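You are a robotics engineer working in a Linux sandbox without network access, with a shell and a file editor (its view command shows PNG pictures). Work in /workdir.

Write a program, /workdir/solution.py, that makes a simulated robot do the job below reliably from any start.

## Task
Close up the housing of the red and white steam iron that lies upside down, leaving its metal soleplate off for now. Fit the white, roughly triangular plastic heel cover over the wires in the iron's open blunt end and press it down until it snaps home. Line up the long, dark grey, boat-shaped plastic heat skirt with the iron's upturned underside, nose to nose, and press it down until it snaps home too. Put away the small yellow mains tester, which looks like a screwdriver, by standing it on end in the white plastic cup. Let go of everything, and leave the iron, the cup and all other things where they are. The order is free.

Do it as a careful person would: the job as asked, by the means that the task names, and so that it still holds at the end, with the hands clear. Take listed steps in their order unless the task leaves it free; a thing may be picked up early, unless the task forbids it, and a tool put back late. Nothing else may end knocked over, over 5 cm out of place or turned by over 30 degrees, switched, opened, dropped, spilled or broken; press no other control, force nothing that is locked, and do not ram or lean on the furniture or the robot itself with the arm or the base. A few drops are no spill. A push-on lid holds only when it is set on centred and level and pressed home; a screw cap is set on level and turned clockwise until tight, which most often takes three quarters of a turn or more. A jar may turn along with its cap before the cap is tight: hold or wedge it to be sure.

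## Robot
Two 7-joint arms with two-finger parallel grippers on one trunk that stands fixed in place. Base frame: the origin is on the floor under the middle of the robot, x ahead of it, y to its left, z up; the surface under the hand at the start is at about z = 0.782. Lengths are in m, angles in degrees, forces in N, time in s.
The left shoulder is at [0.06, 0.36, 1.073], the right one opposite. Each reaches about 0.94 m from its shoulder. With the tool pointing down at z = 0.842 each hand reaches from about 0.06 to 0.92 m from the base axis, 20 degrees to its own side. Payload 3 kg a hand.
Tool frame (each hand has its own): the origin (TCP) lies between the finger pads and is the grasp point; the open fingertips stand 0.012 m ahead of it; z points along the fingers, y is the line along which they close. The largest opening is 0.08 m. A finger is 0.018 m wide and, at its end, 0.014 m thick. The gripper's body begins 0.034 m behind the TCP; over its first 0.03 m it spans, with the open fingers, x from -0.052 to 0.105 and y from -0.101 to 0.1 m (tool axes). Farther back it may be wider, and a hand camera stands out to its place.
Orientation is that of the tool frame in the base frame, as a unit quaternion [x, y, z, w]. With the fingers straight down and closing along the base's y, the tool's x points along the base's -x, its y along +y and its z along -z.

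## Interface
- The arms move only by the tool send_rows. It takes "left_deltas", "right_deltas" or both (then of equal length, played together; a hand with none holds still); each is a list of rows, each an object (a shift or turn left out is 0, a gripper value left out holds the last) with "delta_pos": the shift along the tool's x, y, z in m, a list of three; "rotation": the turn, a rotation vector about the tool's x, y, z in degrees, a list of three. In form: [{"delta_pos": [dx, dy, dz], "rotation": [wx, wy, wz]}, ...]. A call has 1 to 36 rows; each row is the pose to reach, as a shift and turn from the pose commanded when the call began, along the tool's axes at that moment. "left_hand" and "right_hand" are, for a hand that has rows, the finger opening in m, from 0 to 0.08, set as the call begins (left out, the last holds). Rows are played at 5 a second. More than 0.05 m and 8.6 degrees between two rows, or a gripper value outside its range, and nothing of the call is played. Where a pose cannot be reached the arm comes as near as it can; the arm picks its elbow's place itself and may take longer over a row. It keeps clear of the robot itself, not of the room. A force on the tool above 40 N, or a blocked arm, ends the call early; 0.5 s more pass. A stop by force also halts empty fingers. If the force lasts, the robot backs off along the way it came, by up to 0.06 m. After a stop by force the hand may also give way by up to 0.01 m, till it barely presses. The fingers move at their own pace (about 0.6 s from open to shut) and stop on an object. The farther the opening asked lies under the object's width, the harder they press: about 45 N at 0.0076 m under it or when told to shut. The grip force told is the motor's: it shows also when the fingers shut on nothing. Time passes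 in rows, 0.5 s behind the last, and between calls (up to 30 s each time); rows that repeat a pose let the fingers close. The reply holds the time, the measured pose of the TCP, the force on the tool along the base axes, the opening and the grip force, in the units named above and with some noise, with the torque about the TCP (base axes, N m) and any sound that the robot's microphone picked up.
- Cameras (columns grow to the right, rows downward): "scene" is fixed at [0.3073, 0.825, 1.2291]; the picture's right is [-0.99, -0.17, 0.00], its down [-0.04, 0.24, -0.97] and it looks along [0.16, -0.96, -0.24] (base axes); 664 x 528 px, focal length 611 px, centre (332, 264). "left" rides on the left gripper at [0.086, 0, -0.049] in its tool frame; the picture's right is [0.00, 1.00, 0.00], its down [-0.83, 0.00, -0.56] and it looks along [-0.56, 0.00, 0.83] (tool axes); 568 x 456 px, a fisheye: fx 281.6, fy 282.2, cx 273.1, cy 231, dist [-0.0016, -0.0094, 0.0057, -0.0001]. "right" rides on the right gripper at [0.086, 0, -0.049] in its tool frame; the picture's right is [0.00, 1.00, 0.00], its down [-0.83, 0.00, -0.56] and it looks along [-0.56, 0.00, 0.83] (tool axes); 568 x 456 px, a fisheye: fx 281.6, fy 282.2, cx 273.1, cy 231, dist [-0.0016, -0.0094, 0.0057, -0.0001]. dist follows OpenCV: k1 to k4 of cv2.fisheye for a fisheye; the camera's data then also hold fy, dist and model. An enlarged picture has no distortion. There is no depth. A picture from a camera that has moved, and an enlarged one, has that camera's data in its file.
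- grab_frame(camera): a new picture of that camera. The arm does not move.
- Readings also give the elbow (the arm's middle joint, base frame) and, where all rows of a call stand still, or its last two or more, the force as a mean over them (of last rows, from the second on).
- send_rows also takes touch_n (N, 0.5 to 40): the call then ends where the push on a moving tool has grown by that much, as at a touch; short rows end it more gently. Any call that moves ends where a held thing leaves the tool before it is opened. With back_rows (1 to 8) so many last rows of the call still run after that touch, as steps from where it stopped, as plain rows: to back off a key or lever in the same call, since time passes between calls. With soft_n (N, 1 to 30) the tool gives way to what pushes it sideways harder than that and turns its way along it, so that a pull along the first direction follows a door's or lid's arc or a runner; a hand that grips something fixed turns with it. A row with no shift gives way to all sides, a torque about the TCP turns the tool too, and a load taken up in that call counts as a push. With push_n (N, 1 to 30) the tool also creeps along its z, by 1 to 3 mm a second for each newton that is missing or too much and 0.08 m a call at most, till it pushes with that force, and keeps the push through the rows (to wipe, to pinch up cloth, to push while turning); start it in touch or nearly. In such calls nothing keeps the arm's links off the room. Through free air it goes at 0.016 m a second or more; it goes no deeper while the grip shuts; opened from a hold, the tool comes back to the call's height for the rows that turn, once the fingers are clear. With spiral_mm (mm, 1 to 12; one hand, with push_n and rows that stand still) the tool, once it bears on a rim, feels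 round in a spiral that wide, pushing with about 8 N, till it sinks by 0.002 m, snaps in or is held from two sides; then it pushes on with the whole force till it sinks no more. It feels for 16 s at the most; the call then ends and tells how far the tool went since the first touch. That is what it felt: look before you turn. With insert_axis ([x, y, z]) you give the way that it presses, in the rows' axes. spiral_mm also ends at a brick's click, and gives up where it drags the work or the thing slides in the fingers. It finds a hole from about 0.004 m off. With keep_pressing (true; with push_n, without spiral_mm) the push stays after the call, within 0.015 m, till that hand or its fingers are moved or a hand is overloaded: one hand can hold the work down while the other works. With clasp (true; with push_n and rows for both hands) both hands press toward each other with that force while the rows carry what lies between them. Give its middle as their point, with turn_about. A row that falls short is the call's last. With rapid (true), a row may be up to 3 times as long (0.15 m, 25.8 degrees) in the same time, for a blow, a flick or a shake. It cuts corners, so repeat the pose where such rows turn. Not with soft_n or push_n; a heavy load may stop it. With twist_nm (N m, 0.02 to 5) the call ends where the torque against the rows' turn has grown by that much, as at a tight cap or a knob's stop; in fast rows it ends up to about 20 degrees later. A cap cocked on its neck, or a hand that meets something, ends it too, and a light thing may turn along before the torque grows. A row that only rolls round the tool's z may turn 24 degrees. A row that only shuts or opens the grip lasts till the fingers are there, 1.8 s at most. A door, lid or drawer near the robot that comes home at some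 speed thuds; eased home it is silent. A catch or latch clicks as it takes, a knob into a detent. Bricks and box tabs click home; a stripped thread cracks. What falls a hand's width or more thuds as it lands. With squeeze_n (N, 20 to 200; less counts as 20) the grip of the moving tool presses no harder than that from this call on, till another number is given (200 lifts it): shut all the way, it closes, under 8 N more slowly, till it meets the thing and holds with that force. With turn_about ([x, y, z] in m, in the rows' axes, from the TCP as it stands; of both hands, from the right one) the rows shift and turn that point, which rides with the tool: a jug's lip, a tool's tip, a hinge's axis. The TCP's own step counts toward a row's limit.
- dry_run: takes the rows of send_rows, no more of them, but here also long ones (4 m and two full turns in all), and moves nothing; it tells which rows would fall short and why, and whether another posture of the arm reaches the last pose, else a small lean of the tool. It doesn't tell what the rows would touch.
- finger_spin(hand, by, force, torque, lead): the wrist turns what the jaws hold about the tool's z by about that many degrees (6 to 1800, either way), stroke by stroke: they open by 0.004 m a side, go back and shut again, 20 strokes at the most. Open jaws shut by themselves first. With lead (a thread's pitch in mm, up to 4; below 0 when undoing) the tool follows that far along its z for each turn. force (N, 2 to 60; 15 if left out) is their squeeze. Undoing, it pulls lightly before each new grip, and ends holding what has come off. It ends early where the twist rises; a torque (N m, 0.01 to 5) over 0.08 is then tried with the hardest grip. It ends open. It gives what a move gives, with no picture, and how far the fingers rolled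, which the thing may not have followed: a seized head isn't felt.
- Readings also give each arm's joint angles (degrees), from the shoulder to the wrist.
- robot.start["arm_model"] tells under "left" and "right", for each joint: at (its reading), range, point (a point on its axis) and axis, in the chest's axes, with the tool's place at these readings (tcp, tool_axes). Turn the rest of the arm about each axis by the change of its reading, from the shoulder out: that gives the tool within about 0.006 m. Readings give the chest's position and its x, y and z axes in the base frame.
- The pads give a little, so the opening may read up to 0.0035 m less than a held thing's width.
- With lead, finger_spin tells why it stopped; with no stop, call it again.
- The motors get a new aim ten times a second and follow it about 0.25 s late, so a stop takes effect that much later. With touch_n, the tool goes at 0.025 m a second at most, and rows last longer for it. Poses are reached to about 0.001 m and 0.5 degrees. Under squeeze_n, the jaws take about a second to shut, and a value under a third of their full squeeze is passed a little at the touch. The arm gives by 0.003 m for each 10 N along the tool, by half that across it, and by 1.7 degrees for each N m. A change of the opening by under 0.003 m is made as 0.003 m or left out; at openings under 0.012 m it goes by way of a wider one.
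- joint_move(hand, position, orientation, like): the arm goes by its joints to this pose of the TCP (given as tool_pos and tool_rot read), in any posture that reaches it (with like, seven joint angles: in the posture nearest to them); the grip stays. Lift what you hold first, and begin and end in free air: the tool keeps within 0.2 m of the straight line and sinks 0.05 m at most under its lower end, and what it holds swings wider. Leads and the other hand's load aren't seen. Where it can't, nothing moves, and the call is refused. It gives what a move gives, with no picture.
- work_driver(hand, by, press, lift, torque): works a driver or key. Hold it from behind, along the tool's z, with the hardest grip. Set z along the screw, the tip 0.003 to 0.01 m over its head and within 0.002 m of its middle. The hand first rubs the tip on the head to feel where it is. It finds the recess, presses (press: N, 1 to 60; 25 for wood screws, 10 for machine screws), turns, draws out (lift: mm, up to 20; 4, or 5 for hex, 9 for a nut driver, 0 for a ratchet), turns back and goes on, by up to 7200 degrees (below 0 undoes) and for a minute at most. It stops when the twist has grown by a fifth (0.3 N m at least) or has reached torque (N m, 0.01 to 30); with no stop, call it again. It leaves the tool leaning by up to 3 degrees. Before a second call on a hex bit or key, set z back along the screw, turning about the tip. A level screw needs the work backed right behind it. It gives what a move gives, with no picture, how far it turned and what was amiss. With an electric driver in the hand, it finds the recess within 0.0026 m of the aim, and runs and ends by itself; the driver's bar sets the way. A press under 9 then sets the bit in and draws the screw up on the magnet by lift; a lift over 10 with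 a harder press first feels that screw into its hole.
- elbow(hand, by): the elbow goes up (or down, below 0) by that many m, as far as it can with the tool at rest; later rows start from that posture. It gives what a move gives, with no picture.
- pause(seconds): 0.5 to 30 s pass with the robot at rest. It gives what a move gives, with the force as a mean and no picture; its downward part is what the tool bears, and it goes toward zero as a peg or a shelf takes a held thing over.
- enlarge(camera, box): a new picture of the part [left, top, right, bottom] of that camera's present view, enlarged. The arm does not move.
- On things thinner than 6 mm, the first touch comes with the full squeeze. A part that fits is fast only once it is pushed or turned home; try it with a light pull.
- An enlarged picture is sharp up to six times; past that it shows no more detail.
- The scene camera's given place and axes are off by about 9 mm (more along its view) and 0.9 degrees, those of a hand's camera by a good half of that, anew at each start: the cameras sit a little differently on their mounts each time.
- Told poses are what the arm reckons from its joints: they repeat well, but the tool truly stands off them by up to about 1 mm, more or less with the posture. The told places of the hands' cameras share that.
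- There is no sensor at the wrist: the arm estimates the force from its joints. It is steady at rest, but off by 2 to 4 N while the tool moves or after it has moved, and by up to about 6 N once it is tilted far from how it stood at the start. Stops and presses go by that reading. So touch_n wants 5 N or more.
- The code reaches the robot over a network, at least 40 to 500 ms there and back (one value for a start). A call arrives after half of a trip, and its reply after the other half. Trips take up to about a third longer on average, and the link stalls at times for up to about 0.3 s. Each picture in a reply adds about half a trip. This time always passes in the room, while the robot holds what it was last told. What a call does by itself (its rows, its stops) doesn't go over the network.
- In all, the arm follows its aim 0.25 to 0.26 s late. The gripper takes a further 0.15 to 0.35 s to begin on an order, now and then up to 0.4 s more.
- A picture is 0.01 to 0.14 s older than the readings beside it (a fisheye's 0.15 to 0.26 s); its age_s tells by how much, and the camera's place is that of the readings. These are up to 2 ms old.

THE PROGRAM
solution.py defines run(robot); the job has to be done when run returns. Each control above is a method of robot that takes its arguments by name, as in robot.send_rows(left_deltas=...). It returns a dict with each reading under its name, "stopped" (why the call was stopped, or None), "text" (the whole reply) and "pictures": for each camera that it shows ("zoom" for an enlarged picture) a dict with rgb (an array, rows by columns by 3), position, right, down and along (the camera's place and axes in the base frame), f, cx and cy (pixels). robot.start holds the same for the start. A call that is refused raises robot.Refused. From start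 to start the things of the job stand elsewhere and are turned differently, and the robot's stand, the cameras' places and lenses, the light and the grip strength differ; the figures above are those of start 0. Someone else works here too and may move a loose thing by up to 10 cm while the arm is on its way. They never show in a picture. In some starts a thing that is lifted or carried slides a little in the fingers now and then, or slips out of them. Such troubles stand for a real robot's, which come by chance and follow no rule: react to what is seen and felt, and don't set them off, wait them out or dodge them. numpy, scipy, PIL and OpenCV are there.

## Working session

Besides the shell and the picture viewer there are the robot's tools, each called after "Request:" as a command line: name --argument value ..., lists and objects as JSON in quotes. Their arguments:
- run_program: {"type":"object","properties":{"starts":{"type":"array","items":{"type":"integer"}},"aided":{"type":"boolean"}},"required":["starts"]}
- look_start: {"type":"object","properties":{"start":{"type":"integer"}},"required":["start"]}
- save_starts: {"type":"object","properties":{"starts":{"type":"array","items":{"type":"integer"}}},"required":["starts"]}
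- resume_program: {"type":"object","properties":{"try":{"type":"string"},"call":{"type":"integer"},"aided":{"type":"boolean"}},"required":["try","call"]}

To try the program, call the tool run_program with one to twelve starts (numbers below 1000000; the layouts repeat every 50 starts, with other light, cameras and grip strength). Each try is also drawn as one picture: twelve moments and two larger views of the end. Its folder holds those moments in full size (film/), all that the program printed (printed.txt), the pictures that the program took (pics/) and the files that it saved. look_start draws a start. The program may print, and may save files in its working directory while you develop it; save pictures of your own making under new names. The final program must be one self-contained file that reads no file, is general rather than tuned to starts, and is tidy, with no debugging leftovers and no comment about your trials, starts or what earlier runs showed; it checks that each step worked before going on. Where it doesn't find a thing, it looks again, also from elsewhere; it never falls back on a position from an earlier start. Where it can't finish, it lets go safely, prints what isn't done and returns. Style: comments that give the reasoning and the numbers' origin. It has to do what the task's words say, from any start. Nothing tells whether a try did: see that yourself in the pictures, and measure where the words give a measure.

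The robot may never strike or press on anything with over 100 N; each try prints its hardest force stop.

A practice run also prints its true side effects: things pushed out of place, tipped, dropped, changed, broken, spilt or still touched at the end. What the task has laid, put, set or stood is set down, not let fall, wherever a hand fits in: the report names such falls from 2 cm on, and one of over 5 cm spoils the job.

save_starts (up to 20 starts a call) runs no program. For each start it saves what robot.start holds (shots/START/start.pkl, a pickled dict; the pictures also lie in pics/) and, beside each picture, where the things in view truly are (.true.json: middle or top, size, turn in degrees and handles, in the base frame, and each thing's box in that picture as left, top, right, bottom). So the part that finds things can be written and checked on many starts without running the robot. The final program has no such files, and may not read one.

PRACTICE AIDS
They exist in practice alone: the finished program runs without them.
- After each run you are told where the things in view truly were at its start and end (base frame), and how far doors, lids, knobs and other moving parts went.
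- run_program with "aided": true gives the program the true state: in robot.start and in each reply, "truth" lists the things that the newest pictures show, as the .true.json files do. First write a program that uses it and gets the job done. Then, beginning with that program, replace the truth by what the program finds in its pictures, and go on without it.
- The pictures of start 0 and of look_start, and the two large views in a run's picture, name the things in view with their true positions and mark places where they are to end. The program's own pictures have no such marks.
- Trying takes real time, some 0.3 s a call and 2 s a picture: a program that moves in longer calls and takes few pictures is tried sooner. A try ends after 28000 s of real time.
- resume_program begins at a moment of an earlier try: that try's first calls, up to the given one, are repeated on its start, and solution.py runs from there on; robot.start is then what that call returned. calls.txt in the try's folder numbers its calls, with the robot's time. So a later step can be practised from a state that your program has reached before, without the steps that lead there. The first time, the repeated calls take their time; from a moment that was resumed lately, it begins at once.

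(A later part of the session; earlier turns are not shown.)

```bash
cd /workdir; cat src/p5.py
```

```text
# -------------------------------------------------------------------------------------------------------- the job

# Where the two parts sit on the housing once they are home, measured in pictures of the closed iron.
SKIRT_SEAT = mm(18.7, 0.2, 61)
COVER_SEAT = mm(-147, 0, 2) @ turn('y', 90)

# Grips, as tool poses in the frames of the things. The iron lies near the end of the arms' reach, so the hand works
# on it leaning toward its left flank, which faces the robot.
# The skirt is too wide for the jaws, but has an upright tab of 2.5 x 22 x 21 mm at its rear end.
TAB_GRIP = mm(-121, 5, 23.5) @ turn('x', -35) @ turn('z', 90) @ DOWN
# Shut fingertips press on its floor here, inside the rim that bears it, so that it does not tip.
SKIRT_PRESS = mm(-65, 20, 26) @ turn('x', -45) @ turn('z', 90) @ DOWN
# The cover goes on upright, held from above by its bar. No grip from the table gives that, so the left hand picks
# it up and hands it over: by the wall if it lies hollow side up, else across its tapering end.
BAR_GRIP = mm(-64, 4, 0) @ turn('y', -90) @ turn('x', -35) @ turn('z', 90) @ DOWN
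WALL_GRIPS = [mm(15, -37 * side, 8) @ turn('z', 20 * side + half_turn) @ DOWN for half_turn in (0, 180) for side in (1, -1)]
TAPER_GRIPS = [mm(36, 0, -7.5) @ turn('z', half_turn) for half_turn in (180, 0)]
# It is handed over above the bare mat, tip down, with the gripped side toward the left arm.
HANDOVER = shift(0.56, 0.04, 0.94) @ turn('z', 75) @ turn('y', 70)
HANDOVER_BY_WALL, HANDOVER_BY_TAPER = HANDOVER @ turn('z', 15), HANDOVER @ turn('z', -15) @ turn('x', 180)
# The tester is taken at the end of its handle, with the fingertips 2 mm over the table. The hand leans toward that
# end, so that it still comes from above when the tester is upright.
HANDLE_GRIPS = [mm(-57, 0, 10.2) @ turn('y', -30) @ turn('z', half_turn) @ DOWN for half_turn in (180, 0)]

# Slack for refine. A thing at rest is level; one in the fingers can slide and turn only in the plane of the pads.
RESTING = np.array([0.02, 0.02, 0.001, 0.002, 0.002, 0.2])
FREE = np.array([0.02, 0.02, 0.02, 0.1, 0.1, 0.2])
BY_WALL = np.array([0.004, 0.0015, 0.004, 0.015, 0.05, 0.03])
FLAT_HELD = np.array([0.004, 0.004, 0.001, 0.01, 0.01, 0.05])
KNOWN = np.array([0.0005, 0.0005, 0.001, 0.005, 0.005, 0.005])
# A right fit bears out 0.5 to 0.95 of a model's edges, a wrong one under 0.35.
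ENOUGH = 0.4
# The tester's yellowness is 0.7 and more; the board and the brass parts stay under 0.5.
YELLOW = 0.55
# Eye, target and heading of the right camera's views of the bench; the left takes their mirror images.
# The wide range of headings is what tells an error of the mount from a shift of the scene.
SURVEY = [((0.42, -0.08, 1.15), (0.48, -0.03, 0.78), 0), ((0.45, -0.10, 1.00), (0.78, -0.06, 0.82), 0),
          ((0.60, 0.09, 1.12), (0.64, -0.03, 0.80), -50), ((0.64, -0.30, 1.10), (0.68, -0.03, 0.80), 90),
          ((0.78, -0.10, 1.20), (0.64, -0.04, 0.80), 140), ((0.80, -0.08, 1.22), (0.86, -0.05, 0.85), 140)]
# Points on the gripper's body and camera, in the tool frame.
HAND = np.vstack([grid((-0.035, 0.0, 0.035), np.linspace(-0.1, 0.1, 9), z).reshape(-1, 3) for z in (-0.034, -0.08)]
                 + [grid((0.065, 0.105), (-0.025, 0.025), z).reshape(-1, 3) for z in (-0.034, -0.07)])


class Thing:
    """Something to be found: its model, the heights at which its origin can rest, and its pose once known."""

    def __init__(self, name, model, heights, turns=range(0, 360, 4)):
        self.name, self.model, self.heights, self.turns = name, model, heights, turns
        self.pose = None


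def yellowness(view, points):
    pixels = view.project(points)
    return sample(view.colours[..., 2], pixels[None])[0] * view.inside(pixels)


class Job:
    def __init__(self, robot):
        self.link = Link(robot)
        self.left, self.right = Arm(self.link, 'left'), Arm(self.link, 'right')
        self.housing = Thing('iron', HOUSING, [BOARD + 0.061])
        self.skirt = Thing('heat skirt', SKIRT, [BOARD + 0.122, BOARD, TABLE])
        self.cover = Thing('heel cover', COVER[len(HOLLOW):], [TABLE + 0.0075, BOARD + 0.0075])
        self.tester = Thing('mains tester', TESTER, [TABLE + 0.0065, BOARD + 0.0065])
        self.cup = Thing('cup', CUP, [TABLE], turns=[0])
        self.overview = []
        self.picked_from = {}

    # ---- finding things

    def other(self, arm):
        return self.right if arm is self.left else self.left

    def sweep(self, arm):
        """Look the bench over with one arm, while the other keeps out of the way."""
        self.other(arm).park()
        views, mirror = [], np.array([1, -arm.side, 1])
        for eye, target, heading in SURVEY:
            goal = viewpoint(mirror * eye, mirror * target, turn('z', -arm.side * heading)[:3, 1])
            (arm.move if views else arm.fly)(goal)
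            views.append(arm.look())
        return views

    def survey(self):
        self.overview += self.sweep(self.left) + self.sweep(self.right)
        errors, gap = calibrate(self.overview)
        if gap > 0.0012:  # the arms' own errors leave gaps of about 0.5 mm
            raise Setback('the cameras could not be calibrated')
        self.left.error, self.right.error = errors['left'], errors['right']

    def spot(self, thing, views, middle, span, hand=None, enough=ENOUGH):
        """Search the views for the thing at rest within span of middle. Notes its pose; returns whether it is there."""
        fits = []
        for height in thing.heights:
            start = shift(middle[0], middle[1], height)
            guesses = search(thing.model, start, start, views, span, thing.turns, 0.003 if span < 0.2 else 0.004)
            if thing is self.tester:  # so small a shape is matched by clutter too, so its colour has to be right
                core = np.outer(np.linspace(-0.06, 0.035, 20), (1, 0, 0))
                guesses = [T for T in guesses if max(np.median(yellowness(v, apply(T, core))) for v in views) > YELLOW]
                guesses = guesses[:1]
            if guesses:
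                fits.append(best_fit(thing.model, guesses, RESTING, views, hand))
                if fits[-1][1] > 0.55:
                    break
        found, share = max(fits, key=lambda fit: fit[1], default=(None, 0))
        if share < enough:
            return False
        if thing is self.cover and best_fit(HOLLOW, [found], KNOWN, views, hand)[1] < 0.3:
            found = best_fit(COVER, [found @ turn('x', 180)], RESTING, views, hand)[0]
        thing.pose = found
        return True

    def find(self, thing, arm, anew=False):
        """Search the whole bench: in the first overview, and if it is not there (any more), in new ones."""
        def spotted(views):
            # Seen from afar and from all sides, less of a model is borne out; a closer look always follows.
            return self.spot(thing, views, (0.62, 0.0), 0.4, enough=0.3)

        if not anew and (thing.pose is not None or spotted(self.overview)):
            return
        for looker in (arm, self.other(arm)):
            if not looker.load and spotted(self.sweep(looker)):
                return
        thing.pose = None
        raise Setback(f'the {thing.name} is not to be seen')

    def track(self, thing, views, hand):
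        """Follow a resting thing that has probably stayed where it was, but may have been shifted by 0.1 m."""
        guesses = [thing.pose] + search(thing.model, thing.pose, thing.pose, views, 0.012, range(-6, 7, 2), 0.003)
        found, share = best_fit(thing.model, guesses, RESTING, views, hand)
        if share > 0.5:
            thing.pose = found
        elif not self.spot(thing, views, place(thing.pose), 0.13, hand):
            thing.pose = None
            self.overview = []
            raise Setback(f'the {thing.name} is no longer where it was')

    def see_in_hand(self, arm, model, slack, views, hand):
        """Measure how the load sits in the fingers, in which it may have slid by up to 25 mm."""
        pads = arm.pose @ turn('x', 90)
        guesses = [arm.load_pose] + search(model, arm.load_pose, pads, views, 0.025, range(-24, 25, 3), 0.002)
        found, share = best_fit(model, guesses, slack, views, hand)
        if share < ENOUGH:
            raise Setback(f'the {arm.load.name} does not show in the {arm.name} hand')
        arm.load.pose, arm.grip = found, inverse(found) @ arm.pose

    # ---- picking up and putting down

    def has_room(self, tool):
        """Whether the gripper's body keeps 10 mm from the cup and the iron."""
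        points = apply(tool, HAND)
        if self.cup.pose is not None:
            x, y, z = apply(inverse(self.cup.pose), points).T
            if np.any((np.hypot(x, y) < 0.047) & (z < 0.11)):
                return False
        if self.housing.pose is not None:
            return not np.any(np.all(np.abs(apply(inverse(self.housing.pose), points)) < (0.155, 0.07, 0.085), 1))
        return True

    def pick(self, thing, choices):
        """Pick a thing up in the first way that is possible, and return the arm and the grip that were used.

        choices() lists the ways for the thing as it now lies: arm, grip, opening, and the thickness to expect.
        """
        for _ in range(4):
            for arm, grip, opening, thickness in choices():
                if (thing is self.skirt or self.has_room(thing.pose @ grip)) and arm.reaches(thing.pose @ grip):
                    break
            else:
                raise Setback(f'no hand can get at the {thing.name}')
            if thing is not self.skirt:
                self.other(arm).park()
            before = thing.pose
            arm.fly(shift(z=0.14) @ before @ grip, width=opening)
            if not self.spot(thing, [arm.look()], place(before), 0.14, arm.name):
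                self.find(thing, arm, anew=True)
            elif near(before, thing.pose, 0.02, 10):
                break
        else:
            raise Setback(f'the {thing.name} does not stay put')
        arm.move(shift(z=0.04) @ thing.pose @ grip)
        before = thing.pose
        self.track(thing, [arm.look()], arm.name)
        if not near(before, thing.pose, 0.008, 6):
            raise Setback(f'the {thing.name} has been moved')
        goal = thing.pose @ grip
        arm.move(shift(z=0.03) @ goal, goal, step=0.01, touch=TOUCH)
        if not near(arm.pose, goal, 0.004):
            raise Setback(f'something is in the way at the {thing.name}')
        arm.close_on(thing, thickness, opening)
        self.picked_from[thing] = thing.pose
        return arm, grip

    def put_down(self, arm, where):
        """Set the load down by touch with its frame at where, let go, and withdraw."""
        goal = where @ arm.grip
        above = shift(z=0.025) @ goal
        arm.move(*([above] if near(arm.pose, goal, 0.06, 15) else arm.flight(above)))
        arm.move(shift(z=-0.003) @ goal, step=0.005, touch=TOUCH)
        arm.release(min(arm.span + 0.016, 0.08))
        arm.move(shift(z=0.05) @ arm.pose, step=0.02)

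    # ---- heat skirt

    def see_iron(self):
        """Measure housing and skirt in the same two pictures, from above and from the flank: the cameras' errors
        then drop out of their relative pose. Returns the skirt's pose on the housing."""
        views = [self.right.look(), self.left.look(apply(self.housing.pose, (0, 0, 0.03)), 0.16)]
        self.track(self.housing, views, 'right')
        if self.right.load:
            self.see_in_hand(self.right, SKIRT, FREE, views, 'right')
        else:
            self.track(self.skirt, views, 'right')
        (self.housing.pose, self.skirt.pose), _ = refine(
            [(HOUSING, self.housing.pose, RESTING), (SKIRT, self.skirt.pose, FREE)], views, 'right')
        if self.right.load:
            self.right.grip = inverse(self.skirt.pose) @ self.right.pose
        return inverse(self.housing.pose) @ self.skirt.pose

    def lay_skirt(self):
        """Lift the skirt by its tab and lay it on its seat. Sliding it there would drag the housing along."""
        right = self.right
        self.pick(self.skirt, lambda: [(right, TAB_GRIP, 0.02, (0.0015, 0.005))])
        rise = max(0.012, (self.housing.pose @ SKIRT_SEAT)[2, 3] + 0.012 - self.skirt.pose[2, 3])
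        right.move(shift(z=rise) @ right.pose, step=0.005)
        for gap in (12, 4, 4, 4):
            right.carry(self.housing.pose @ mm(z=gap) @ SKIRT_SEAT, step=0.01)
            seen = self.see_iron()
            if not near(right.grip, TAB_GRIP, 0.007, 6):
                raise Setback('the heat skirt has slid in the fingers')
            if gap == 4 and near(seen, mm(z=gap) @ SKIRT_SEAT, 0.001, 0.7):
                break
        # Unsnapped, it rests 1 mm over its seat. Going by touch would make the leaning hand give way sideways.
        right.carry(self.housing.pose @ mm(z=1) @ SKIRT_SEAT, step=0.002)
        right.release(0.015)
        right.move(shift(z=0.03) @ right.pose, step=0.01)

    def fit_skirt(self):
        self.find(self.housing, self.left)
        self.find(self.skirt, self.right)
        self.left.watch(self.housing.pose @ mm(z=20), (100, 290, 70))
        self.lay_skirt()
        if not near(self.see_iron(), mm(z=1) @ SKIRT_SEAT, 0.0025, 1.5):
            raise Setback('the heat skirt lies off its seat')
        goal = self.housing.pose @ SKIRT_SEAT @ SKIRT_PRESS
        self.right.move(shift(z=0.03) @ goal, width=0.0)
        self.right.move(goal, step=0.005)
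        if not self.right.press_home():
            raise Setback('the heat skirt did not snap home')
        return True

    # ---- heel cover

    def cover_choices(self):
        if self.cover.pose[2, 2] > 0:
            return [(arm, grip, 0.022, (0.002, 0.007)) for arm in (self.left, self.right) for grip in WALL_GRIPS]
        return [(arm, grip, 0.08, (0.055, 0.076)) for arm in (self.left, self.right) for grip in TAPER_GRIPS]

    def take_cover(self):
        """Get the cover into the right hand, held by its bar."""
        left, right = self.left, self.right
        self.find(self.cover, left)
        arm, grip = self.pick(self.cover, self.cover_choices)
        arm.move(shift(z=0.02) @ arm.pose, step=0.01)
        by_wall = self.cover.pose[2, 2] > 0
        shown = HANDOVER_BY_WALL if by_wall else HANDOVER_BY_TAPER
        left.carry(shift(z=0.08) @ left.load_pose, shown)
        right.fly(shown @ BAR_GRIP @ shift(z=-0.08), width=0.04)
        self.see_in_hand(left, COVER, BY_WALL if by_wall else FREE / 4, [right.look(), left.look()], 'right')
        goal = self.cover.pose @ BAR_GRIP
        right.move(goal @ shift(z=-0.03), step=0.02)
        right.move(goal, step=0.01, touch=TOUCH)
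        right.close_on(self.cover, (0.011, 0.017), 0.04)
        left.release(0.022 if by_wall else 0.08)
        left.move(left.pose @ shift(z=-0.12), step=0.02)

    def upright(self, x, y, z):
        """The cover's pose when it is turned as on its seat and stands this far (mm, iron's axes) off it."""
        return self.housing.pose @ mm(x, y, z) @ COVER_SEAT

    def see_heel(self):
        """Follow the iron, by the skirt that is now fast on it, and check that the cover has not slid."""
        view = self.right.look()
        self.track(self.skirt, [view], 'right')
        (self.skirt.pose, self.cover.pose), _ = refine(
            [(SKIRT, self.skirt.pose, RESTING), (COVER, self.right.load_pose, KNOWN)], [view], 'right')
        self.housing.pose = self.skirt.pose @ inverse(SKIRT_SEAT)
        self.right.grip = inverse(self.cover.pose) @ self.right.pose

    def fit_cover(self):
        left, right = self.left, self.right
        self.take_cover()
        self.see_in_hand(right, COVER, FLAT_HELD, [right.look(), left.look(place(right.load_pose), 0.09)], 'right')
        left.park()
        right.carry(shift(z=0.05) @ right.load_pose, self.upright(-33, 200, 78))
        self.see_heel()
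        right.carry(self.upright(-25, 0, 78), self.upright(-23, 0, 38))
        self.see_heel()
        right.carry(self.upright(-9, 0, 28), self.upright(-8, 0, 8), step=0.01)
        self.see_heel()
        right.carry(self.upright(-8, 0, 8), self.upright(1, 0, 7), self.upright(1, 0, 2), step=0.002)
        if not right.press_home():
            raise Setback('the heel cover did not snap home')
        right.release(0.025)
        return True

    # ---- mains tester

    def tester_in_cup(self):
        """Whether both cameras see yellow in the same place just over the cup's rim."""
        ticks = np.arange(-0.05, 0.05, 0.002)
        points = apply(self.cup.pose, grid(ticks, ticks, 0.108)).reshape(-1, 3)
        views = [self.right.look(), self.left.look(apply(self.cup.pose, (0, 0, 0.09)), 0.13)]
        return np.sum(np.all([yellowness(view, points) > YELLOW for view in views], 0)) > 8

    def stand_tester(self):
        left, right = self.left, self.right
        self.find(self.cup, left)
        self.find(self.tester, right)
        self.pick(self.tester, lambda: [(right, grip, 0.03, (0.009, 0.016)) for grip in HANDLE_GRIPS])
        right.move(shift(z=0.03) @ right.pose, step=0.01)

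        def standing(height, lean=0):
            """Blade down, its tip so high over the middle of the cup's floor, the hand on the far side of the cup."""
            return (shift(*place(self.cup.pose)) @ shift(z=0.003 + height) @ turn('z', -30) @ turn('x', lean)
                    @ turn('y', 90) @ mm(-66))

        right.fly(standing(0.13) @ right.grip)
        left.watch(shift(*place(self.cup.pose)) @ mm(z=130), (40, 280, 100))
        views = [right.look(), left.look(apply(self.cup.pose, (0, 0, 0.13)), 0.17)]
        self.track(self.cup, views[1:], 'left')
        self.see_in_hand(right, TESTER, np.array([0.01, 0.001, 0.01, 0.001, 0.1, 0.02]), views, 'right')
        right.carry(standing(0.13), standing(0.02), standing(0.012, 10), step=0.02)
        right.carry(standing(-0.01, 10), step=0.002, touch=5)
        right.release(0.04)
        right.move(right.pose @ shift(z=-0.06), step=0.01)
        if not self.tester_in_cup():
            raise Setback('the mains tester does not show in the cup')
        return True

    # ---- the whole

    def withdraw(self):
        """Put down what is held, back both hands out along their fingers, and park them."""
        for arm in (self.left, self.right):
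            if arm.load:
                self.put_down(arm, self.picked_from[arm.load])
            if arm.pose[2, 3] < CRUISE:
                arm.move(arm.pose @ shift(z=-0.04), step=0.01)
            arm.park()

    def attempt(self, task, tries):
        for _ in range(tries):
            try:
                task()
                self.withdraw()
                return True
            except Setback as trouble:
                print(f'Setback: {trouble}.')
                self.withdraw()
        return False


def run(robot):
    job = Job(robot)
    job.survey()
    for task in (job.fit_skirt, job.fit_cover, job.stand_tester):
        if not job.attempt(task, 4):
            print('not done', task.__name__)
```

```bash
cd /workdir; ls runs runs/023_start0; cat runs/023_start0/trace.txt | cut -c1-260; cat of2.py
```

```text
runs:
002_start1
005_start13
005_start25
005_start7
006_start25
007_start25
008_start7
009_start7
010_start7
011_start7
012_start7
013_start7
014_start7
015_start7
016_start7
017_start7
018_start7
019_start7
020_start0
021_start1
021_start18
021_start28
021_start37
021_start4
021_start45
022_start25
023_start0

runs/023_start0:
calls.txt
film
film.png
pics
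printed.txt
solution.py
trace.txt
views.pkl
 26  46.2 survey [-7.4   0.62  0.97  2.74 -1.72 -7.63  0.16  1.44 -0.05] [ 5.68  1.09 -1.36 -8.79 -6.21  0.83  0.    0.    0.  ]
 26  46.2 spot iron False None [0.14]
 39  87.7 spot iron False None [0.16]
 52 115.0 spot iron False None [0.16]
 52 115.0 SETBACK the iron is not to be seen
 54 123.9 spot iron False None [0.14]
 67 152.2 spot iron False None [0.14]
 80 179.7 spot iron False None [0.27]
 80 179.7 SETBACK the iron is not to be seen
 82 188.7 spot iron False None [0.14]
 95 218.3 spot iron False None [0.16]
108 245.7 spot iron False None [0.26]
108 245.7 SETBACK the iron is not to be seen
110 254.9 spot iron False None [0.14]
123 284.7 spot iron False None [0.17]
136 312.2 spot iron False None [0.25]
136 312.2 SETBACK the iron is not to be seen
138 321.4 spot heel cover True [540.5  98.8 791.7 -37.8   1. ] [0.62, 0.69]
139 321.4 dry every row is in reach
142 330.8 spot heel cover True [539.9  99.1 790.4 -37.8   1. ] [0.98, 0.85]
144 332.8 track heel cover [540.3  99.8 789.1 -37.7   1. ] [0.9]
146 337.6 close_on left heel cover 0.004
148 340.7 ! ['stopped in row 4 (left hand): the held thing left the tool; the commanded pose is now the measured one']
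148 340.7 SETBACK the heel cover slipped out of the left hand
152 347.6 dry every row is in reach
155 352.6 spot heel cover True [544.6  58.3 791.9 -46.8   1. ] [0.88, 0.45]
156 352.6 dry every row is in reach
159 356.8 spot heel cover True [545.2  58.3 790.3 -46.7   1. ] [0.98, 0.82]
161 358.9 track heel cover [545.6  58.7 788.9 -46.6   1. ] [0.91]
163 363.6 close_on left heel cover 0.0039
165 370.8 ! ['stopped in row 26 (left hand): the held thing left the tool; the commanded pose is now the measured one']
165 370.8 SETBACK the heel cover slipped out of the left hand
169 381.5 dry every row is in reach
172 389.1 spot heel cover True [518.7   3.5 789.3  73.5   1. ] [0.6, 0.31]
173 389.1 dry every row is in reach
176 394.6 spot heel cover True [516.1   5.2 790.2  73.5   1. ] [0.97, 0.83]
178 396.9 track heel cover [516.6   5.9 789.2  73.5   1. ] [0.88]
180 401.6 close_on left heel cover 0.0039
182 404.6 ! ['stopped in row 5 (left hand): the held thing left the tool; the commanded pose is now the measured one']
182 404.6 SETBACK the heel cover slipped out of the left hand
186 412.7 dry every row is in reach
189 419.1 spot heel cover True [501.8  31.4 790.2  79.7   1. ] [0.67, 0.64]
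190 419.1 dry every row is in reach
193 423.3 spot heel cover True [500.2  32.6 790.2  80.    1. ] [0.93, 0.84]
195 425.4 track heel cover [500.2  33.2 789.   79.9   1. ] [0.87]
197 430.2 close_on left heel cover 0.004
199 433.3 ! ['stopped in row 5 (left hand): the held thing left the tool; the commanded pose is now the measured one']
199 433.3 SETBACK the heel cover slipped out of the left hand
202 441.8 spot cup True [363.1  18.3 781.7  -0.3   1. ] [0.49]
202 441.8 spot mains tester True [ 487.7 -131.7  788.7 -179.7    1. ] [0.45]
203 441.8 dry every row is in reach
206 464.8 spot mains tester True [ 487.  -129.   788.6 -180.     1. ] [0.66]
208 466.8 spot mains tester True [ 543.8 -111.5  788.4  179.     1. ] [0.32, 0.61]
208 466.8 track mains tester [ 543.8 -111.5  788.4  179.     1. ] []
208 466.8 SETBACK the mains tester has been moved
212 474.9 dry every row is in reach
215 480.5 spot mains tester True [ 546.6 -109.1  788.4  179.7    1. ] [0.69]
217 482.5 track mains tester [ 546.2 -108.9  788.3  179.8    1. ] [0.77]
218 485.0 SETBACK something is in the way at the mains tester
222 492.7 dry every row is in reach
225 498.3 spot mains tester True [ 546.4 -109.2  788.4  179.3    1. ] [0.58]
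227 500.4 track mains tester [ 546.2 -108.9  788.4  179.9    1. ] [0.72]
228 502.8 SETBACK something is in the way at the mains tester
232 510.5 dry every row is in reach
235 516.1 spot mains tester True [ 546.4 -109.2  788.5  179.6    1. ] [0.65]
237 518.2 track mains tester [ 546.2 -109.   788.4  179.7    1. ] [0.76]
238 520.6 SETBACK something is in the way at the mains tester
for _f in ('p1','p2','p3'): exec(open('src/%s.py'%_f).read())
import os,glob,time,pickle
_s=open('off.py').read().split('\n',2)[2]
_s=_s.replace("c,r,s=calibrate(S,matches(S))","c,r=calibrate(S)").replace("np.median(abs(r)).round(3),len(r)","r")
exec(_s[:_s.index('def draw')]); exec(_s[_s.index('def err'):])
def draw(v,model,T,gain=1.3,size=500,crop=True):
    h=probe(v,placed(T,model),0.0007); im=np.clip(255*(v.rgb/255.)**(1/gain),0,255).astype(np.uint8)
    if h is None: return cv2.resize(im,(size,size))
    uv=v.project(h[0]); lo=np.maximum(uv.min(0)-25,0).astype(int); hi=np.minimum(uv.max(0)+25,im.shape[1::-1]).astype(int)
    if not crop: lo=np.zeros(2,int); hi=np.array(im.shape[1::-1])
    k=size/max(hi-lo); im=cv2.resize(im[lo[1]:hi[1],lo[0]:hi[0]],None,fx=k,fy=k,interpolation=cv2.INTER_CUBIC)
    ok=h[3]*np.exp(-0.5*(h[2]/h[4])**2)
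    for p,o in zip((uv-lo+0.5)*k-0.5,ok): cv2.circle(im,tuple((p*4).round().astype(int).tolist()),5,(0,255,0) if o>0.4 else (255,0,255),-1,cv2.LINE_AA,2)
    return im
RESTING = np.array([0.02, 0.02, 0.001, 0.002, 0.002, 0.2])
```

```bash
cd /workdir; cat c1.py; cat base.py
```

```text
SURVEY = (((0.42, 0.08, 1.15), (0.48, 0.03, 0.78), 0), ((0.45, 0.10, 1.00), (0.78, 0.06, 0.82), 0), ((0.60, None, 1.12), (0.64, 0.03, 0.80), -50),
          ((0.64, None, 1.10), (0.68, 0.03, 0.80), 90), ((0.78, 0.10, 1.20), (0.64, 0.04, 0.80), 140), ((0.80, 0.08, 1.22), (0.86, 0.05, 0.85), 140))
def down(x, y, z, yaw=0): return shift(x, y, z) @ turn('z', yaw) @ turn('y', 180)
def leaning(lean, x, y, z):
    a = np.radians(lean); return axes((0, -np.sin(a), -np.cos(a)), (-1, 0, 0), np.array([x, y, z]) / 1000)
class Job:
    def __init__(s, robot):
        s.robot, s.readings, s.log, s.truth, s.snaps = robot, {}, [], {}, 0; s.note(robot.start)
        s.L, s.R = Arm(s, 'left'), Arm(s, 'right')
    def note(s, rep):
        s.readings.update(rep); s.snaps += 'snap' in rep.get('text', '')
        for t in rep.get('truth') or []:
            o = s.truth.get(t['name'])
            if o and t['name'] in ('plastic cup', 'yellow mains tester', 'iron heel cover', 'iron heat skirt', 'steam iron housing') and not (s.R.held or s.L.held) and np.linalg.norm(np.subtract(o['centre'], t['centre'])) > 0.01: print('  MOVED', rep['time'], t['name'], o['centre'], t['centre'], o['yaw'], t['yaw'], t['tilt'])
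            s.truth[t['name']] = t
        return rep
    def at(s, name, dyaw=0, dz=0):
        t = s.truth[name]; return shift(*t['centre']) @ shift(z=dz) @ turn('z', t['yaw'] + dyaw)
    def iron(s): return s.at('steam iron housing') @ mm(0, 6.5, 0)
    def skirt(s): return s.at('iron heat skirt', dz=-0.013)
    def rel(s, name):
        t = s.truth[name]; return (apply(inverse(s.iron()), t['centre']) * 1000).round(1), t['yaw'], t['tilt']
    def park(s, arm): 
        arm.move(shift(z=0.03) @ arm.pose, down(0.55, 0.42 if arm is s.L else -0.42, 1.15, 0 if arm is s.L else 90))
    def survey(s):
        s.park(s.R)
        for arm, side in ((s.L, 1), (s.R, -1)):
            for eye, target, yaw in SURVEY:
                y = side * eye[1] if eye[1] else side * 0.08 - 0.22 * np.sin(np.radians(yaw))
                arm.move(viewpoint((eye[0], y, eye[2]), (target[0], side * target[1], target[2]), turn('z', yaw)[:3, 1])); arm.look(tag='survey')
            if arm is s.L: s.park(arm)
    def watch(s, arm, T, eye, target, radius, tag, right=None):
        eye, target = apply(T, np.array(eye) / 1000), apply(T, np.array(target) / 1000)
        arm.move(viewpoint(eye, target, np.cross(UP, target - eye) if right is None else T[:3, :3] @ right)); return arm.look(target, radius, tag)
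    def press(s, arm, limit=32):
        f0 = arm.reading('wrist_force')[2]; n0 = s.snaps; z0 = arm.pose[2, 3]; sent = 0
        for i in range(20):
            arm.send([shift(*arm.pose[:3, :3].T @ (-0.002 * UP))] * 2); sent += 0.002; f = arm.reading('wrist_force')[2]
            if s.snaps > n0 or f > limit: break
        print('press', s.snaps > n0, f, round(sent, 3), round(z0 - arm.pose[2, 3], 4))
        arm.send([shift(*arm.pose[:3, :3].T @ ((sent - (z0 - arm.pose[2, 3])) * UP))] * 3)
        return s.snaps > n0
    def do_skirt(s):
        L, R = s.L, s.R; I = s.iron(); G = leaning(35, -121, 5, 23.5); mid = apply(I, (0, 0, 0.03))
        s.watch(R, I, (-20, 40, 300), (0, 10, 70), 0.15, 'iron', (-1, 0, 0))
        s.watch(L, I, (100, 290, 90), (0, 0, 20), 0.16, 'iron')
        R.move(shift(z=0.06) @ s.skirt() @ G, grip=0.02); R.look(tag='pregrip')
        R.move(shift(z=0.025) @ s.skirt() @ G); R.look(tag='pregrip')
        R.move(s.skirt() @ G, step=0.005, touch_n=6); print('tab', R.grip(0)); R.held = 0.0012
        R.move(shift(z=0.014) @ R.pose, step=0.005); R.look(tag='lifted'); L.look(mid, 0.16, 'lifted')
        seat = s.iron() @ mm(19, 0, 61)
        R.move(shift(z=0.012) @ seat @ G, step=0.01); R.look(tag='hover'); L.look(mid, 0.16, 'hover')
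        R.move(shift(z=-0.008) @ seat @ G, step=0.002, touch_n=6); R.grip(0.015)
        R.move(shift(z=0.03) @ R.pose, step=0.01); R.look(tag='laid'); L.look(mid, 0.16, 'laid')
        P = seat @ leaning(45, -65, 20, 26)
        R.move(shift(z=0.03) @ P, grip=0.0); R.move(P, step=0.005)
        s.press(R); R.move(shift(z=0.05) @ R.pose); R.look(tag='snapped'); L.look(mid, 0.16, 'snapped')
        s.watch(R, I, (-60, 30, 260), (-40, 0, 70), 0.13, 'snapped', (-1, 0, 0))
        s.park(R)
    def cover(s):
        t = s.truth['iron heel cover']; return shift(*t['centre']) @ turn('z', t['yaw'] + 17.7) @ turn('y', -90)
    def do_cover(s):
        L, R = s.L, s.R; a = np.radians(20); GA = axes((-1, 0, 0), (0, np.cos(a), np.sin(a)), (0.008, -0.037, -0.015)); GB = leaning(35, 0, 4, 64)
        L.move(shift(z=0.06) @ L.pose, shift(z=0.2) @ s.cover() @ GA); L.look(s.cover()[:3, 3], 0.13, 'cover')
        L.move(shift(z=0.05) @ s.cover() @ GA, grip=0.022); L.look(tag='cover')
        L.move(s.cover() @ GA, step=0.01, touch_n=6); print('wall', L.grip(0)); L.held = 0.0012
        L.move(shift(z=0.02) @ L.pose); L.look(tag='inleft')
        C = shift(0.56, 0.04, 0.94) @ turn('z', 75) @ turn('y', 70) @ turn('y', -90) @ turn('x', 15)
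        L.move(shift(z=0.08) @ L.pose, C @ GA); L.look(tag='present')
        R.move(C @ GB @ shift(z=-0.08), grip=0.04); R.look(tag='present')
        R.move(C @ GB, step=0.01, touch_n=6); print('bar', R.grip(0)); R.held = 0.01
        L.grip(0.022); L.move(L.pose @ shift(z=-0.12), step=0.02); L.look(C[:3, 3], 0.09, 'handed'); R.look(tag='handed')
        I = s.iron(); s.park(L)
        at = lambda *v: I @ mm(*v) @ GB
        R.move(shift(z=0.05) @ R.pose, at(-180, 200, 80), at(-172, 0, 80), at(-170, 0, 40)); R.look(tag='behind')
        s.watch(L, I, (-60, 350, 100), (-80, 0, 20), 0.14, 'behind')
        c = s.rel('iron heel cover'); off = np.array([-170, 0, 40]) - c[0]
        R.move(at(*off + [-156, 0, 30]), at(*off + [-155, 0, 10]), step=0.01); R.look(tag='near'); L.look(apply(I, (-0.08, 0, 0.02)), 0.14, 'near')
        c = s.rel('iron heel cover'); off += np.array([-155, 0, 10]) - c[0]
        R.move(at(*off + [-145.5, 0, 9]), step=0.002); R.move(at(*off + [-145.5, 0, 4]), step=0.002)
        s.press(R); R.grip(0.025); R.move(R.pose @ shift(z=-0.04), step=0.01); R.look(tag='closed'); L.look(apply(I, (-0.08, 0, 0.02)), 0.14, 'closed'); print(s.rel('iron heel cover'))
        R.move(shift(z=0.08) @ R.pose); s.park(L)
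    def do_tester(s):
        R = s.R
        tester = lambda: s.at('yellow mains tester', dyaw=-90)      # x toward the blade
        a = np.radians(30); G = axes((np.sin(a), 0, -np.cos(a)), (0, -1, 0), (-0.057, 0, 0.0102))
        R.move(down(0.6, -0.25, 1.1, 60), shift(z=0.2) @ tester() @ G, grip=0.03); R.look(tester()[:3, 3], 0.13, 'tester')
        R.move(shift(z=0.06) @ tester() @ G); R.look(tag='tester')
        R.move(tester() @ G, step=0.01, touch_n=6); print('handle', R.grip(0), R.pose[2, 3]); R.held = 0.005
        R.move(shift(z=0.03) @ R.pose); R.look(tag='testerheld'); R.move(shift(z=0.17) @ R.pose)
        cup = lambda: shift(*s.truth['plastic cup']['centre'][:2], 0.785)
        s.watch(s.L, cup(), (40, 280, 230), (0, 0, 130), 0.15, 'cup')
        stand = lambda z, lean=0: cup() @ turn('z', -30) @ shift(z=z) @ turn('x', lean) @ turn('y', 90) @ shift(x=-0.066) @ G
        R.move(shift(z=0.05) @ stand(0.12) @ turn('y', 0), stand(0.12)); R.look(tag='overcup')
        s.L.look(apply(cup(), (0, 0, 0.14)), 0.15, 'overcup')
        R.move(stand(0.02), stand(0.012, 10), step=0.02); R.look(tag='incup')
        R.move(stand(-0.01, 10), step=0.002, touch_n=5); print('tip', R.pose[2, 3] - stand(0, 10)[2, 3], R.reading('wrist_force'), s.truth['yellow mains tester']['foot_top_z'])
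        R.grip(0.04); R.move(R.pose @ shift(z=-0.06), step=0.01); R.move(shift(z=0.1) @ R.pose); s.L.look(apply(cup(), (0, 0, 0.08)), 0.13, 'stood'); R.look(tag='stood')
        print(s.truth['yellow mains tester']['tilt'])
def run(robot):
    np.set_printoptions(suppress=True); job = Job(robot)
    try:
        job.survey(); job.do_skirt(); job.do_cover(); job.do_tester()
    except Setback as e: print('SETBACK', job.readings['time'], e)
    pickle.dump(job.log, open('log.pkl', 'wb'))
import numpy as np, cv2, pickle
from scipy.spatial.transform import Rotation
from scipy.optimize import least_squares
UP = np.array([0.0, 0.0, 1.0])
def unit(v):
    v = np.asarray(v, float)
    return v / np.linalg.norm(v, axis=-1, keepdims=True)
def pose(rotation, position):
    T = np.eye(4); T[:3, :3], T[:3, 3] = rotation, position
    return T
def shift(x=0.0, y=0.0, z=0.0): return pose(np.eye(3), (x, y, z))
def mm(x=0.0, y=0.0, z=0.0): return shift(x / 1000, y / 1000, z / 1000)
def turn(axis, degrees): return pose(Rotation.from_euler(axis, degrees, degrees=True).as_matrix(), (0, 0, 0))
def inverse(T): return pose(T[:3, :3].T, -T[:3, :3].T @ T[:3, 3])
def apply(T, points): return np.asarray(points, float) @ T[:3, :3].T + T[:3, 3]
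def rotvec(T): return Rotation.from_matrix(T[:3, :3]).as_rotvec()
def motion(v): return pose(Rotation.from_rotvec(v[3:]).as_matrix(), v[:3])
def axes(z, y, position=(0, 0, 0)):
    z = unit(z); y = unit(np.asarray(y) - z * np.dot(y, z))
    return pose(np.column_stack([np.cross(y, z), y, z]), position)
MOUNT = axes((-0.5621, 0, 0.8271), (-0.8271, 0, -0.5621), (0.086, 0, -0.049))
def viewpoint(eye, target, right):
    along = unit(np.subtract(target, eye))
    return axes(along, np.cross(along, right), eye) @ inverse(MOUNT)
class Setback(Exception): pass
class Arm:
    def __init__(s, job, name): s.job, s.name, s.held = job, name, None
    def reading(s, key): return s.job.readings[s.name + '_' + key]
    @property
    def pose(s): return pose(Rotation.from_quat(s.reading('tool_rot')).as_matrix(), s.reading('tool_pos'))
    def send(s, rows, grip=None, **options):
        options[s.name + '_deltas'] = [{'delta_pos': T[:3, 3].tolist(), 'rotation': np.degrees(rotvec(T)).tolist()} for T in rows]
        if grip is not None: options[s.name + '_hand'] = grip
        rep = s.job.note(s.job.robot.send_rows(**options))
        if s.held and s.reading('width') < s.held:
            s.held = None; raise Setback('lost: %s' % rep['stopped'])
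        return rep
    def move(s, *way, step=0.04, hold=2, **options):
        start = a = s.pose; path = []
        for b in way:
            w = rotvec(inverse(a) @ b); d = b[:3, 3] - a[:3, 3]
            n = int(max(np.linalg.norm(d) / step, np.degrees(np.linalg.norm(w)) / 7.5)) + 1
            path += [shift(*d * i / n) @ a @ motion(np.r_[0, 0, 0, w * i / n]) for i in range(1, n + 1)]
            a = b
        path += [a] * hold
        for i in range(0, len(path), 36):
            rep = s.send([inverse(start) @ T for T in path[i:i + 36]], **options)
            if rep['stopped']: break
            start = path[i:i + 36][-1]
        e = inverse(a) @ s.pose
        if (rep['stopped'] and 'touch_n' not in options) or (not rep['stopped'] and np.linalg.norm(e[:3, 3]) > 0.003):
            print('  MOVE', s.name, rep['time'], a[:3, 3].round(3), (e[:3, 3] * 1000).round(1), np.round(s.reading('joint angles')), (rep['stopped'] or '')[:150])
        return rep
    def grip(s, width):
        s.held = None
        s.send([np.eye(4)] * 5, grip=width); return s.reading('width')
    def look(s, target=None, radius=None, tag=''):
        r = s.job.robot
        if target is None: pic = s.job.note(r.grab_frame(camera=s.name))['pictures'][s.name]
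        else:
            lens = r.start['pictures'][s.name]; x, y, z = apply(inverse(s.pose @ MOUNT), target)
            t = np.arctan2(np.hypot(x, y), z) / np.hypot(x, y) * lens['f']; u, v = lens['cx'] + x * t, lens['cy'] + y * t
            half = lens['f'] * np.arctan(radius / np.linalg.norm([x, y, z])); H, W = lens['rgb'].shape[:2]
            box = [int(max(0, u - half)), int(max(0, v - half)), int(min(W - 1, u + half)), int(min(H - 1, v + half))]
            pic = s.job.note(r.enlarge(camera=s.name, box=box))['pictures']['zoom']
        pic = dict(pic); pic.update(T=s.pose, hand=s.name, tag=tag, truth=dict(s.job.truth), q=s.reading('joint angles'), time=s.job.readings['time'])
        s.job.log.append(pic); return pic
```

View /workdir/runs/023_start0/film.png

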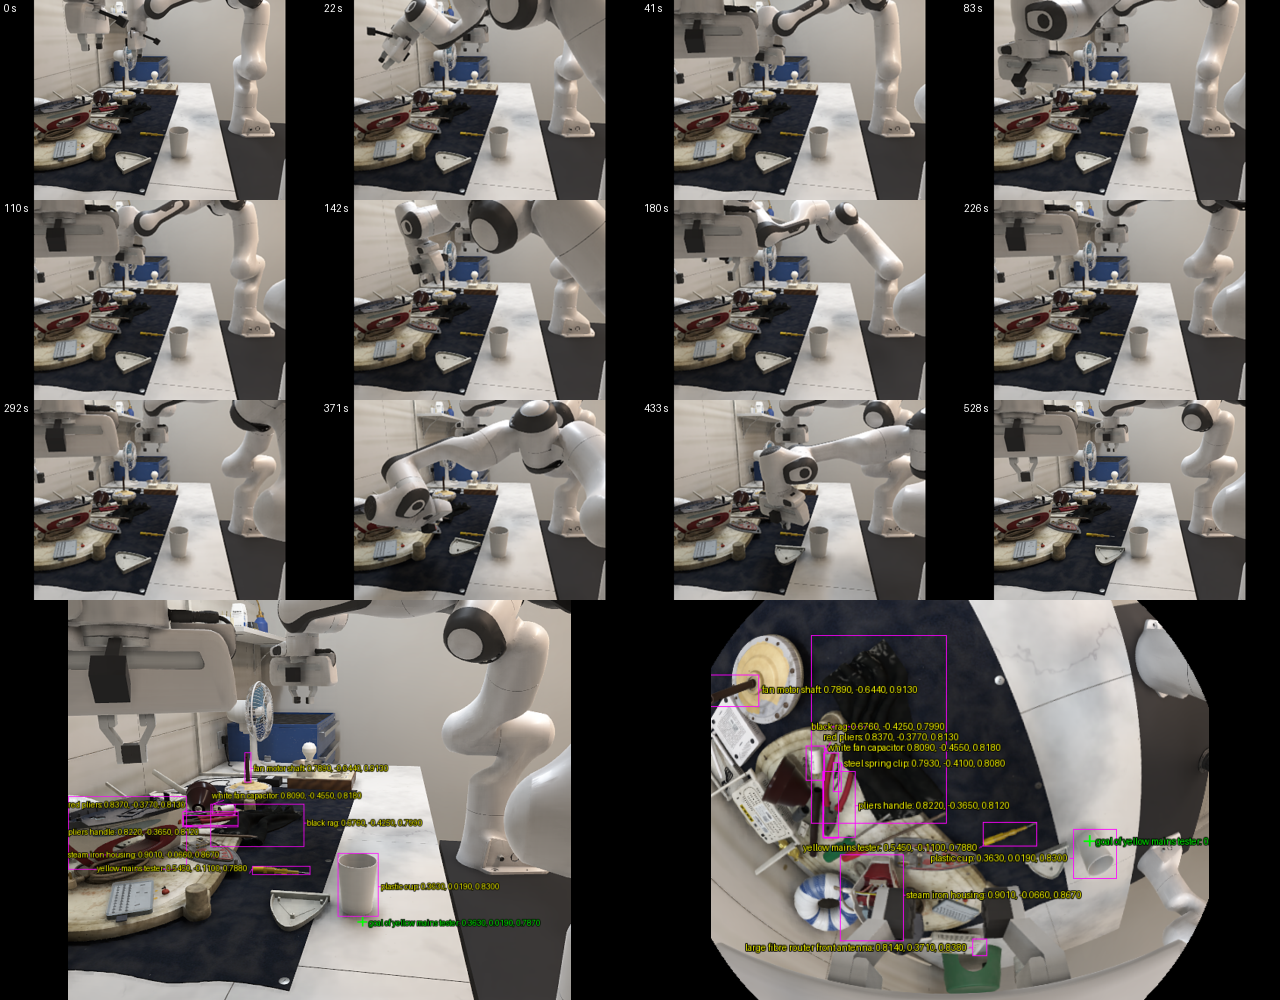

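```bash
cd /workdir; sed -n 138,150p runs/023_start0/calls.txt | cut -c1-300; sed -n 215,220p runs/023_start0/calls.txt | cut -c1-300; cat off.py
```

```text
138 321.4 s send_rows
139 325.1 s dry_run
140 326.2 s send_rows
141 330.8 s send_rows
142 330.8 s grab_frame
143 332.8 s send_rows
144 332.9 s grab_frame
145 335.6 s send_rows
146 337.6 s send_rows
147 339.2 s send_rows
148 340.7 s send_rows
149 342.4 s send_rows
150 346.4 s send_rows
215 480.6 s grab_frame
216 482.5 s send_rows
217 482.6 s grab_frame
218 485.0 s send_rows
219 486.2 s send_rows
220 487.9 s send_rows
exec(open('base.py').read()); exec(open('vis.py').read()); exec(open('see.py').read())
import os,glob,time
np.set_printoptions(suppress=True,precision=2,linewidth=170)
def load(run):
    P=pickle.load(open('runs/%s/log.pkl'%run,'rb')); V=[]
    for p in P:
        v=View(p,p['T'],p['hand']); v.tag=p['tag']; v.truth=p['truth']; V.append(v)
    f='runs/%s/cal.pkl'%run
    if not os.path.exists(f):
        S=[v for v in V if v.tag=='survey']; c,r,s=calibrate(S,matches(S)); pickle.dump(c,open(f,'wb'))
        print(run,np.median(abs(r)).round(3),len(r),[np.r_[c[h][:3]*1000,np.degrees(c[h][3:6]),c[h][6:]*1000] for h in c])
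    c=pickle.load(open(f,'rb'))
    for v in V: v.correct(c[v.hand])
    return V
def pick(V,*tags,hand=None): return [v for v in V if v.tag in tags and hand in (None,v.hand[0])]
def tpose(v,name):
    t=v.truth[name]; return shift(*t['centre'])@turn('z',t['yaw'])
def tiron(v): return tpose(v,'steam iron housing')@mm(0,6.5,0)
def tskirt(v): return tpose(v,'iron heat skirt')@mm(0,0,-13)
def rect(v,T,xr,yr,res=0.25,grid=10,gain=1.0):
    xs=np.arange(xr[0],xr[1],res); ys=np.arange(yr[1],yr[0],-res); x,y=np.meshgrid(xs,ys)
    im=cv2.remap(v.rgb,v.project(apply(T,np.stack([x,y,0*x],-1)/1000)).astype(np.float32),None,cv2.INTER_CUBIC)
    im=np.clip(255*(im/255.)**(1/gain),0,255).astype(np.uint8)
    if grid:
        ov=im.copy()
        for i in range(int(np.ceil(xr[0]/grid)),int(xr[1]/grid)+1):
            u=int(round((i*grid-xr[0])/res)); cv2.line(ov,(u,0),(u,len(ys)),(0,255,0) if i%5 else (255,255,0),1)
        for i in range(int(np.ceil(yr[0]/grid)),int(yr[1]/grid)+1):
            u=int(round((yr[1]-i*grid)/res)); cv2.line(ov,(0,u),(len(xs),u),(0,255,0) if i%5 else (255,255,0),1)
        im=cv2.addWeighted(im,0.8,ov,0.2,0)
        for i in range(int(np.ceil(xr[0]/grid/2)),int(xr[1]/grid/2)+1): cv2.putText(im,str(i*2*grid),(int((i*2*grid-xr[0])/res)-12,12),0,0.4,(255,0,255),1)
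        for i in range(int(np.ceil(yr[0]/grid/2)),int(yr[1]/grid/2)+1): cv2.putText(im,str(i*2*grid),(0,int((yr[1]-i*2*grid)/res)+4),0,0.4,(255,0,255),1)
    return im
def save(ims,cols=None,name='pics/a.png',scale=1):
    cols=cols or len(ims); h=max(i.shape[0] for i in ims); w=max(i.shape[1] for i in ims)
    rows=-(-len(ims)//cols); out=np.zeros((rows*h,cols*w,3),np.uint8)
    for k,i in enumerate(ims): out[k//cols*h:k//cols*h+i.shape[0],k%cols*w:k%cols*w+i.shape[1]]=i
    if scale!=1: out=cv2.resize(out,None,fx=scale,fy=scale,interpolation=cv2.INTER_AREA)
    cv2.imwrite(name,out[...,::-1])
RUNS=['020_start0']+['021_start%d'%s for s in (1,4,18,37,45,28)]
def draw(v,shape,T,gain=1.4,size=None,crop=True,reach=0.0007):
    S=placed(T,shape); h=probe(v,S,reach); im=np.clip(255*(v.rgb/255.)**(1/gain),0,255).astype(np.uint8)
    if h is None: return cv2.resize(im,(size or 500,size or 500))
    uv=v.project(h['points']); lo=np.maximum(uv.min(0)-12,0).astype(int); hi=np.minimum(uv.max(0)+12,im.shape[1::-1]).astype(int)
    if not crop: lo=np.zeros(2,int); hi=np.array(im.shape[1::-1])
    k=(size or 800)/max(hi-lo); im=cv2.resize(im[lo[1]:hi[1],lo[0]:hi[0]],None,fx=k,fy=k,interpolation=cv2.INTER_CUBIC)
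    ok=h['strength']*np.exp(-0.5*(h['found']/np.hypot(0.0003,0.5*h['pixel']))**2)
    for p,o in zip((uv-lo+0.5)*k-0.5,ok): cv2.circle(im,tuple((p*4).round().astype(int).tolist()),5,(0,255,0) if o>0.4 else (255,0,255),-1,cv2.LINE_AA,2)
    return im
def old():
    Z,F,Z6=pickle.load(open('m1.pkl','rb')); out=[]
    for p in Z+Z6:
        v=View(p,np.eye(4),'right'); v.T=v.told=axes(p['along'],p['down'],p['position']); out.append(v)
    return out
def err(T,T0):
    D=inverse(T0)@T; return np.r_[D[:3,3]*1000,np.degrees(rotvec(D))].round(1)
def tcover(v):
    t=v.truth['iron heel cover']; return shift(*t['centre'][:2],.7895)@turn('z',t['yaw']+17.7)
def ttester(v):
    t=v.truth['yellow mains tester']; return shift(*t['centre'][:2],.7885)@turn('z',t['yaw']-90)
def tcup(v): return shift(*v.truth['plastic cup']['centre'][:2],.782)
```

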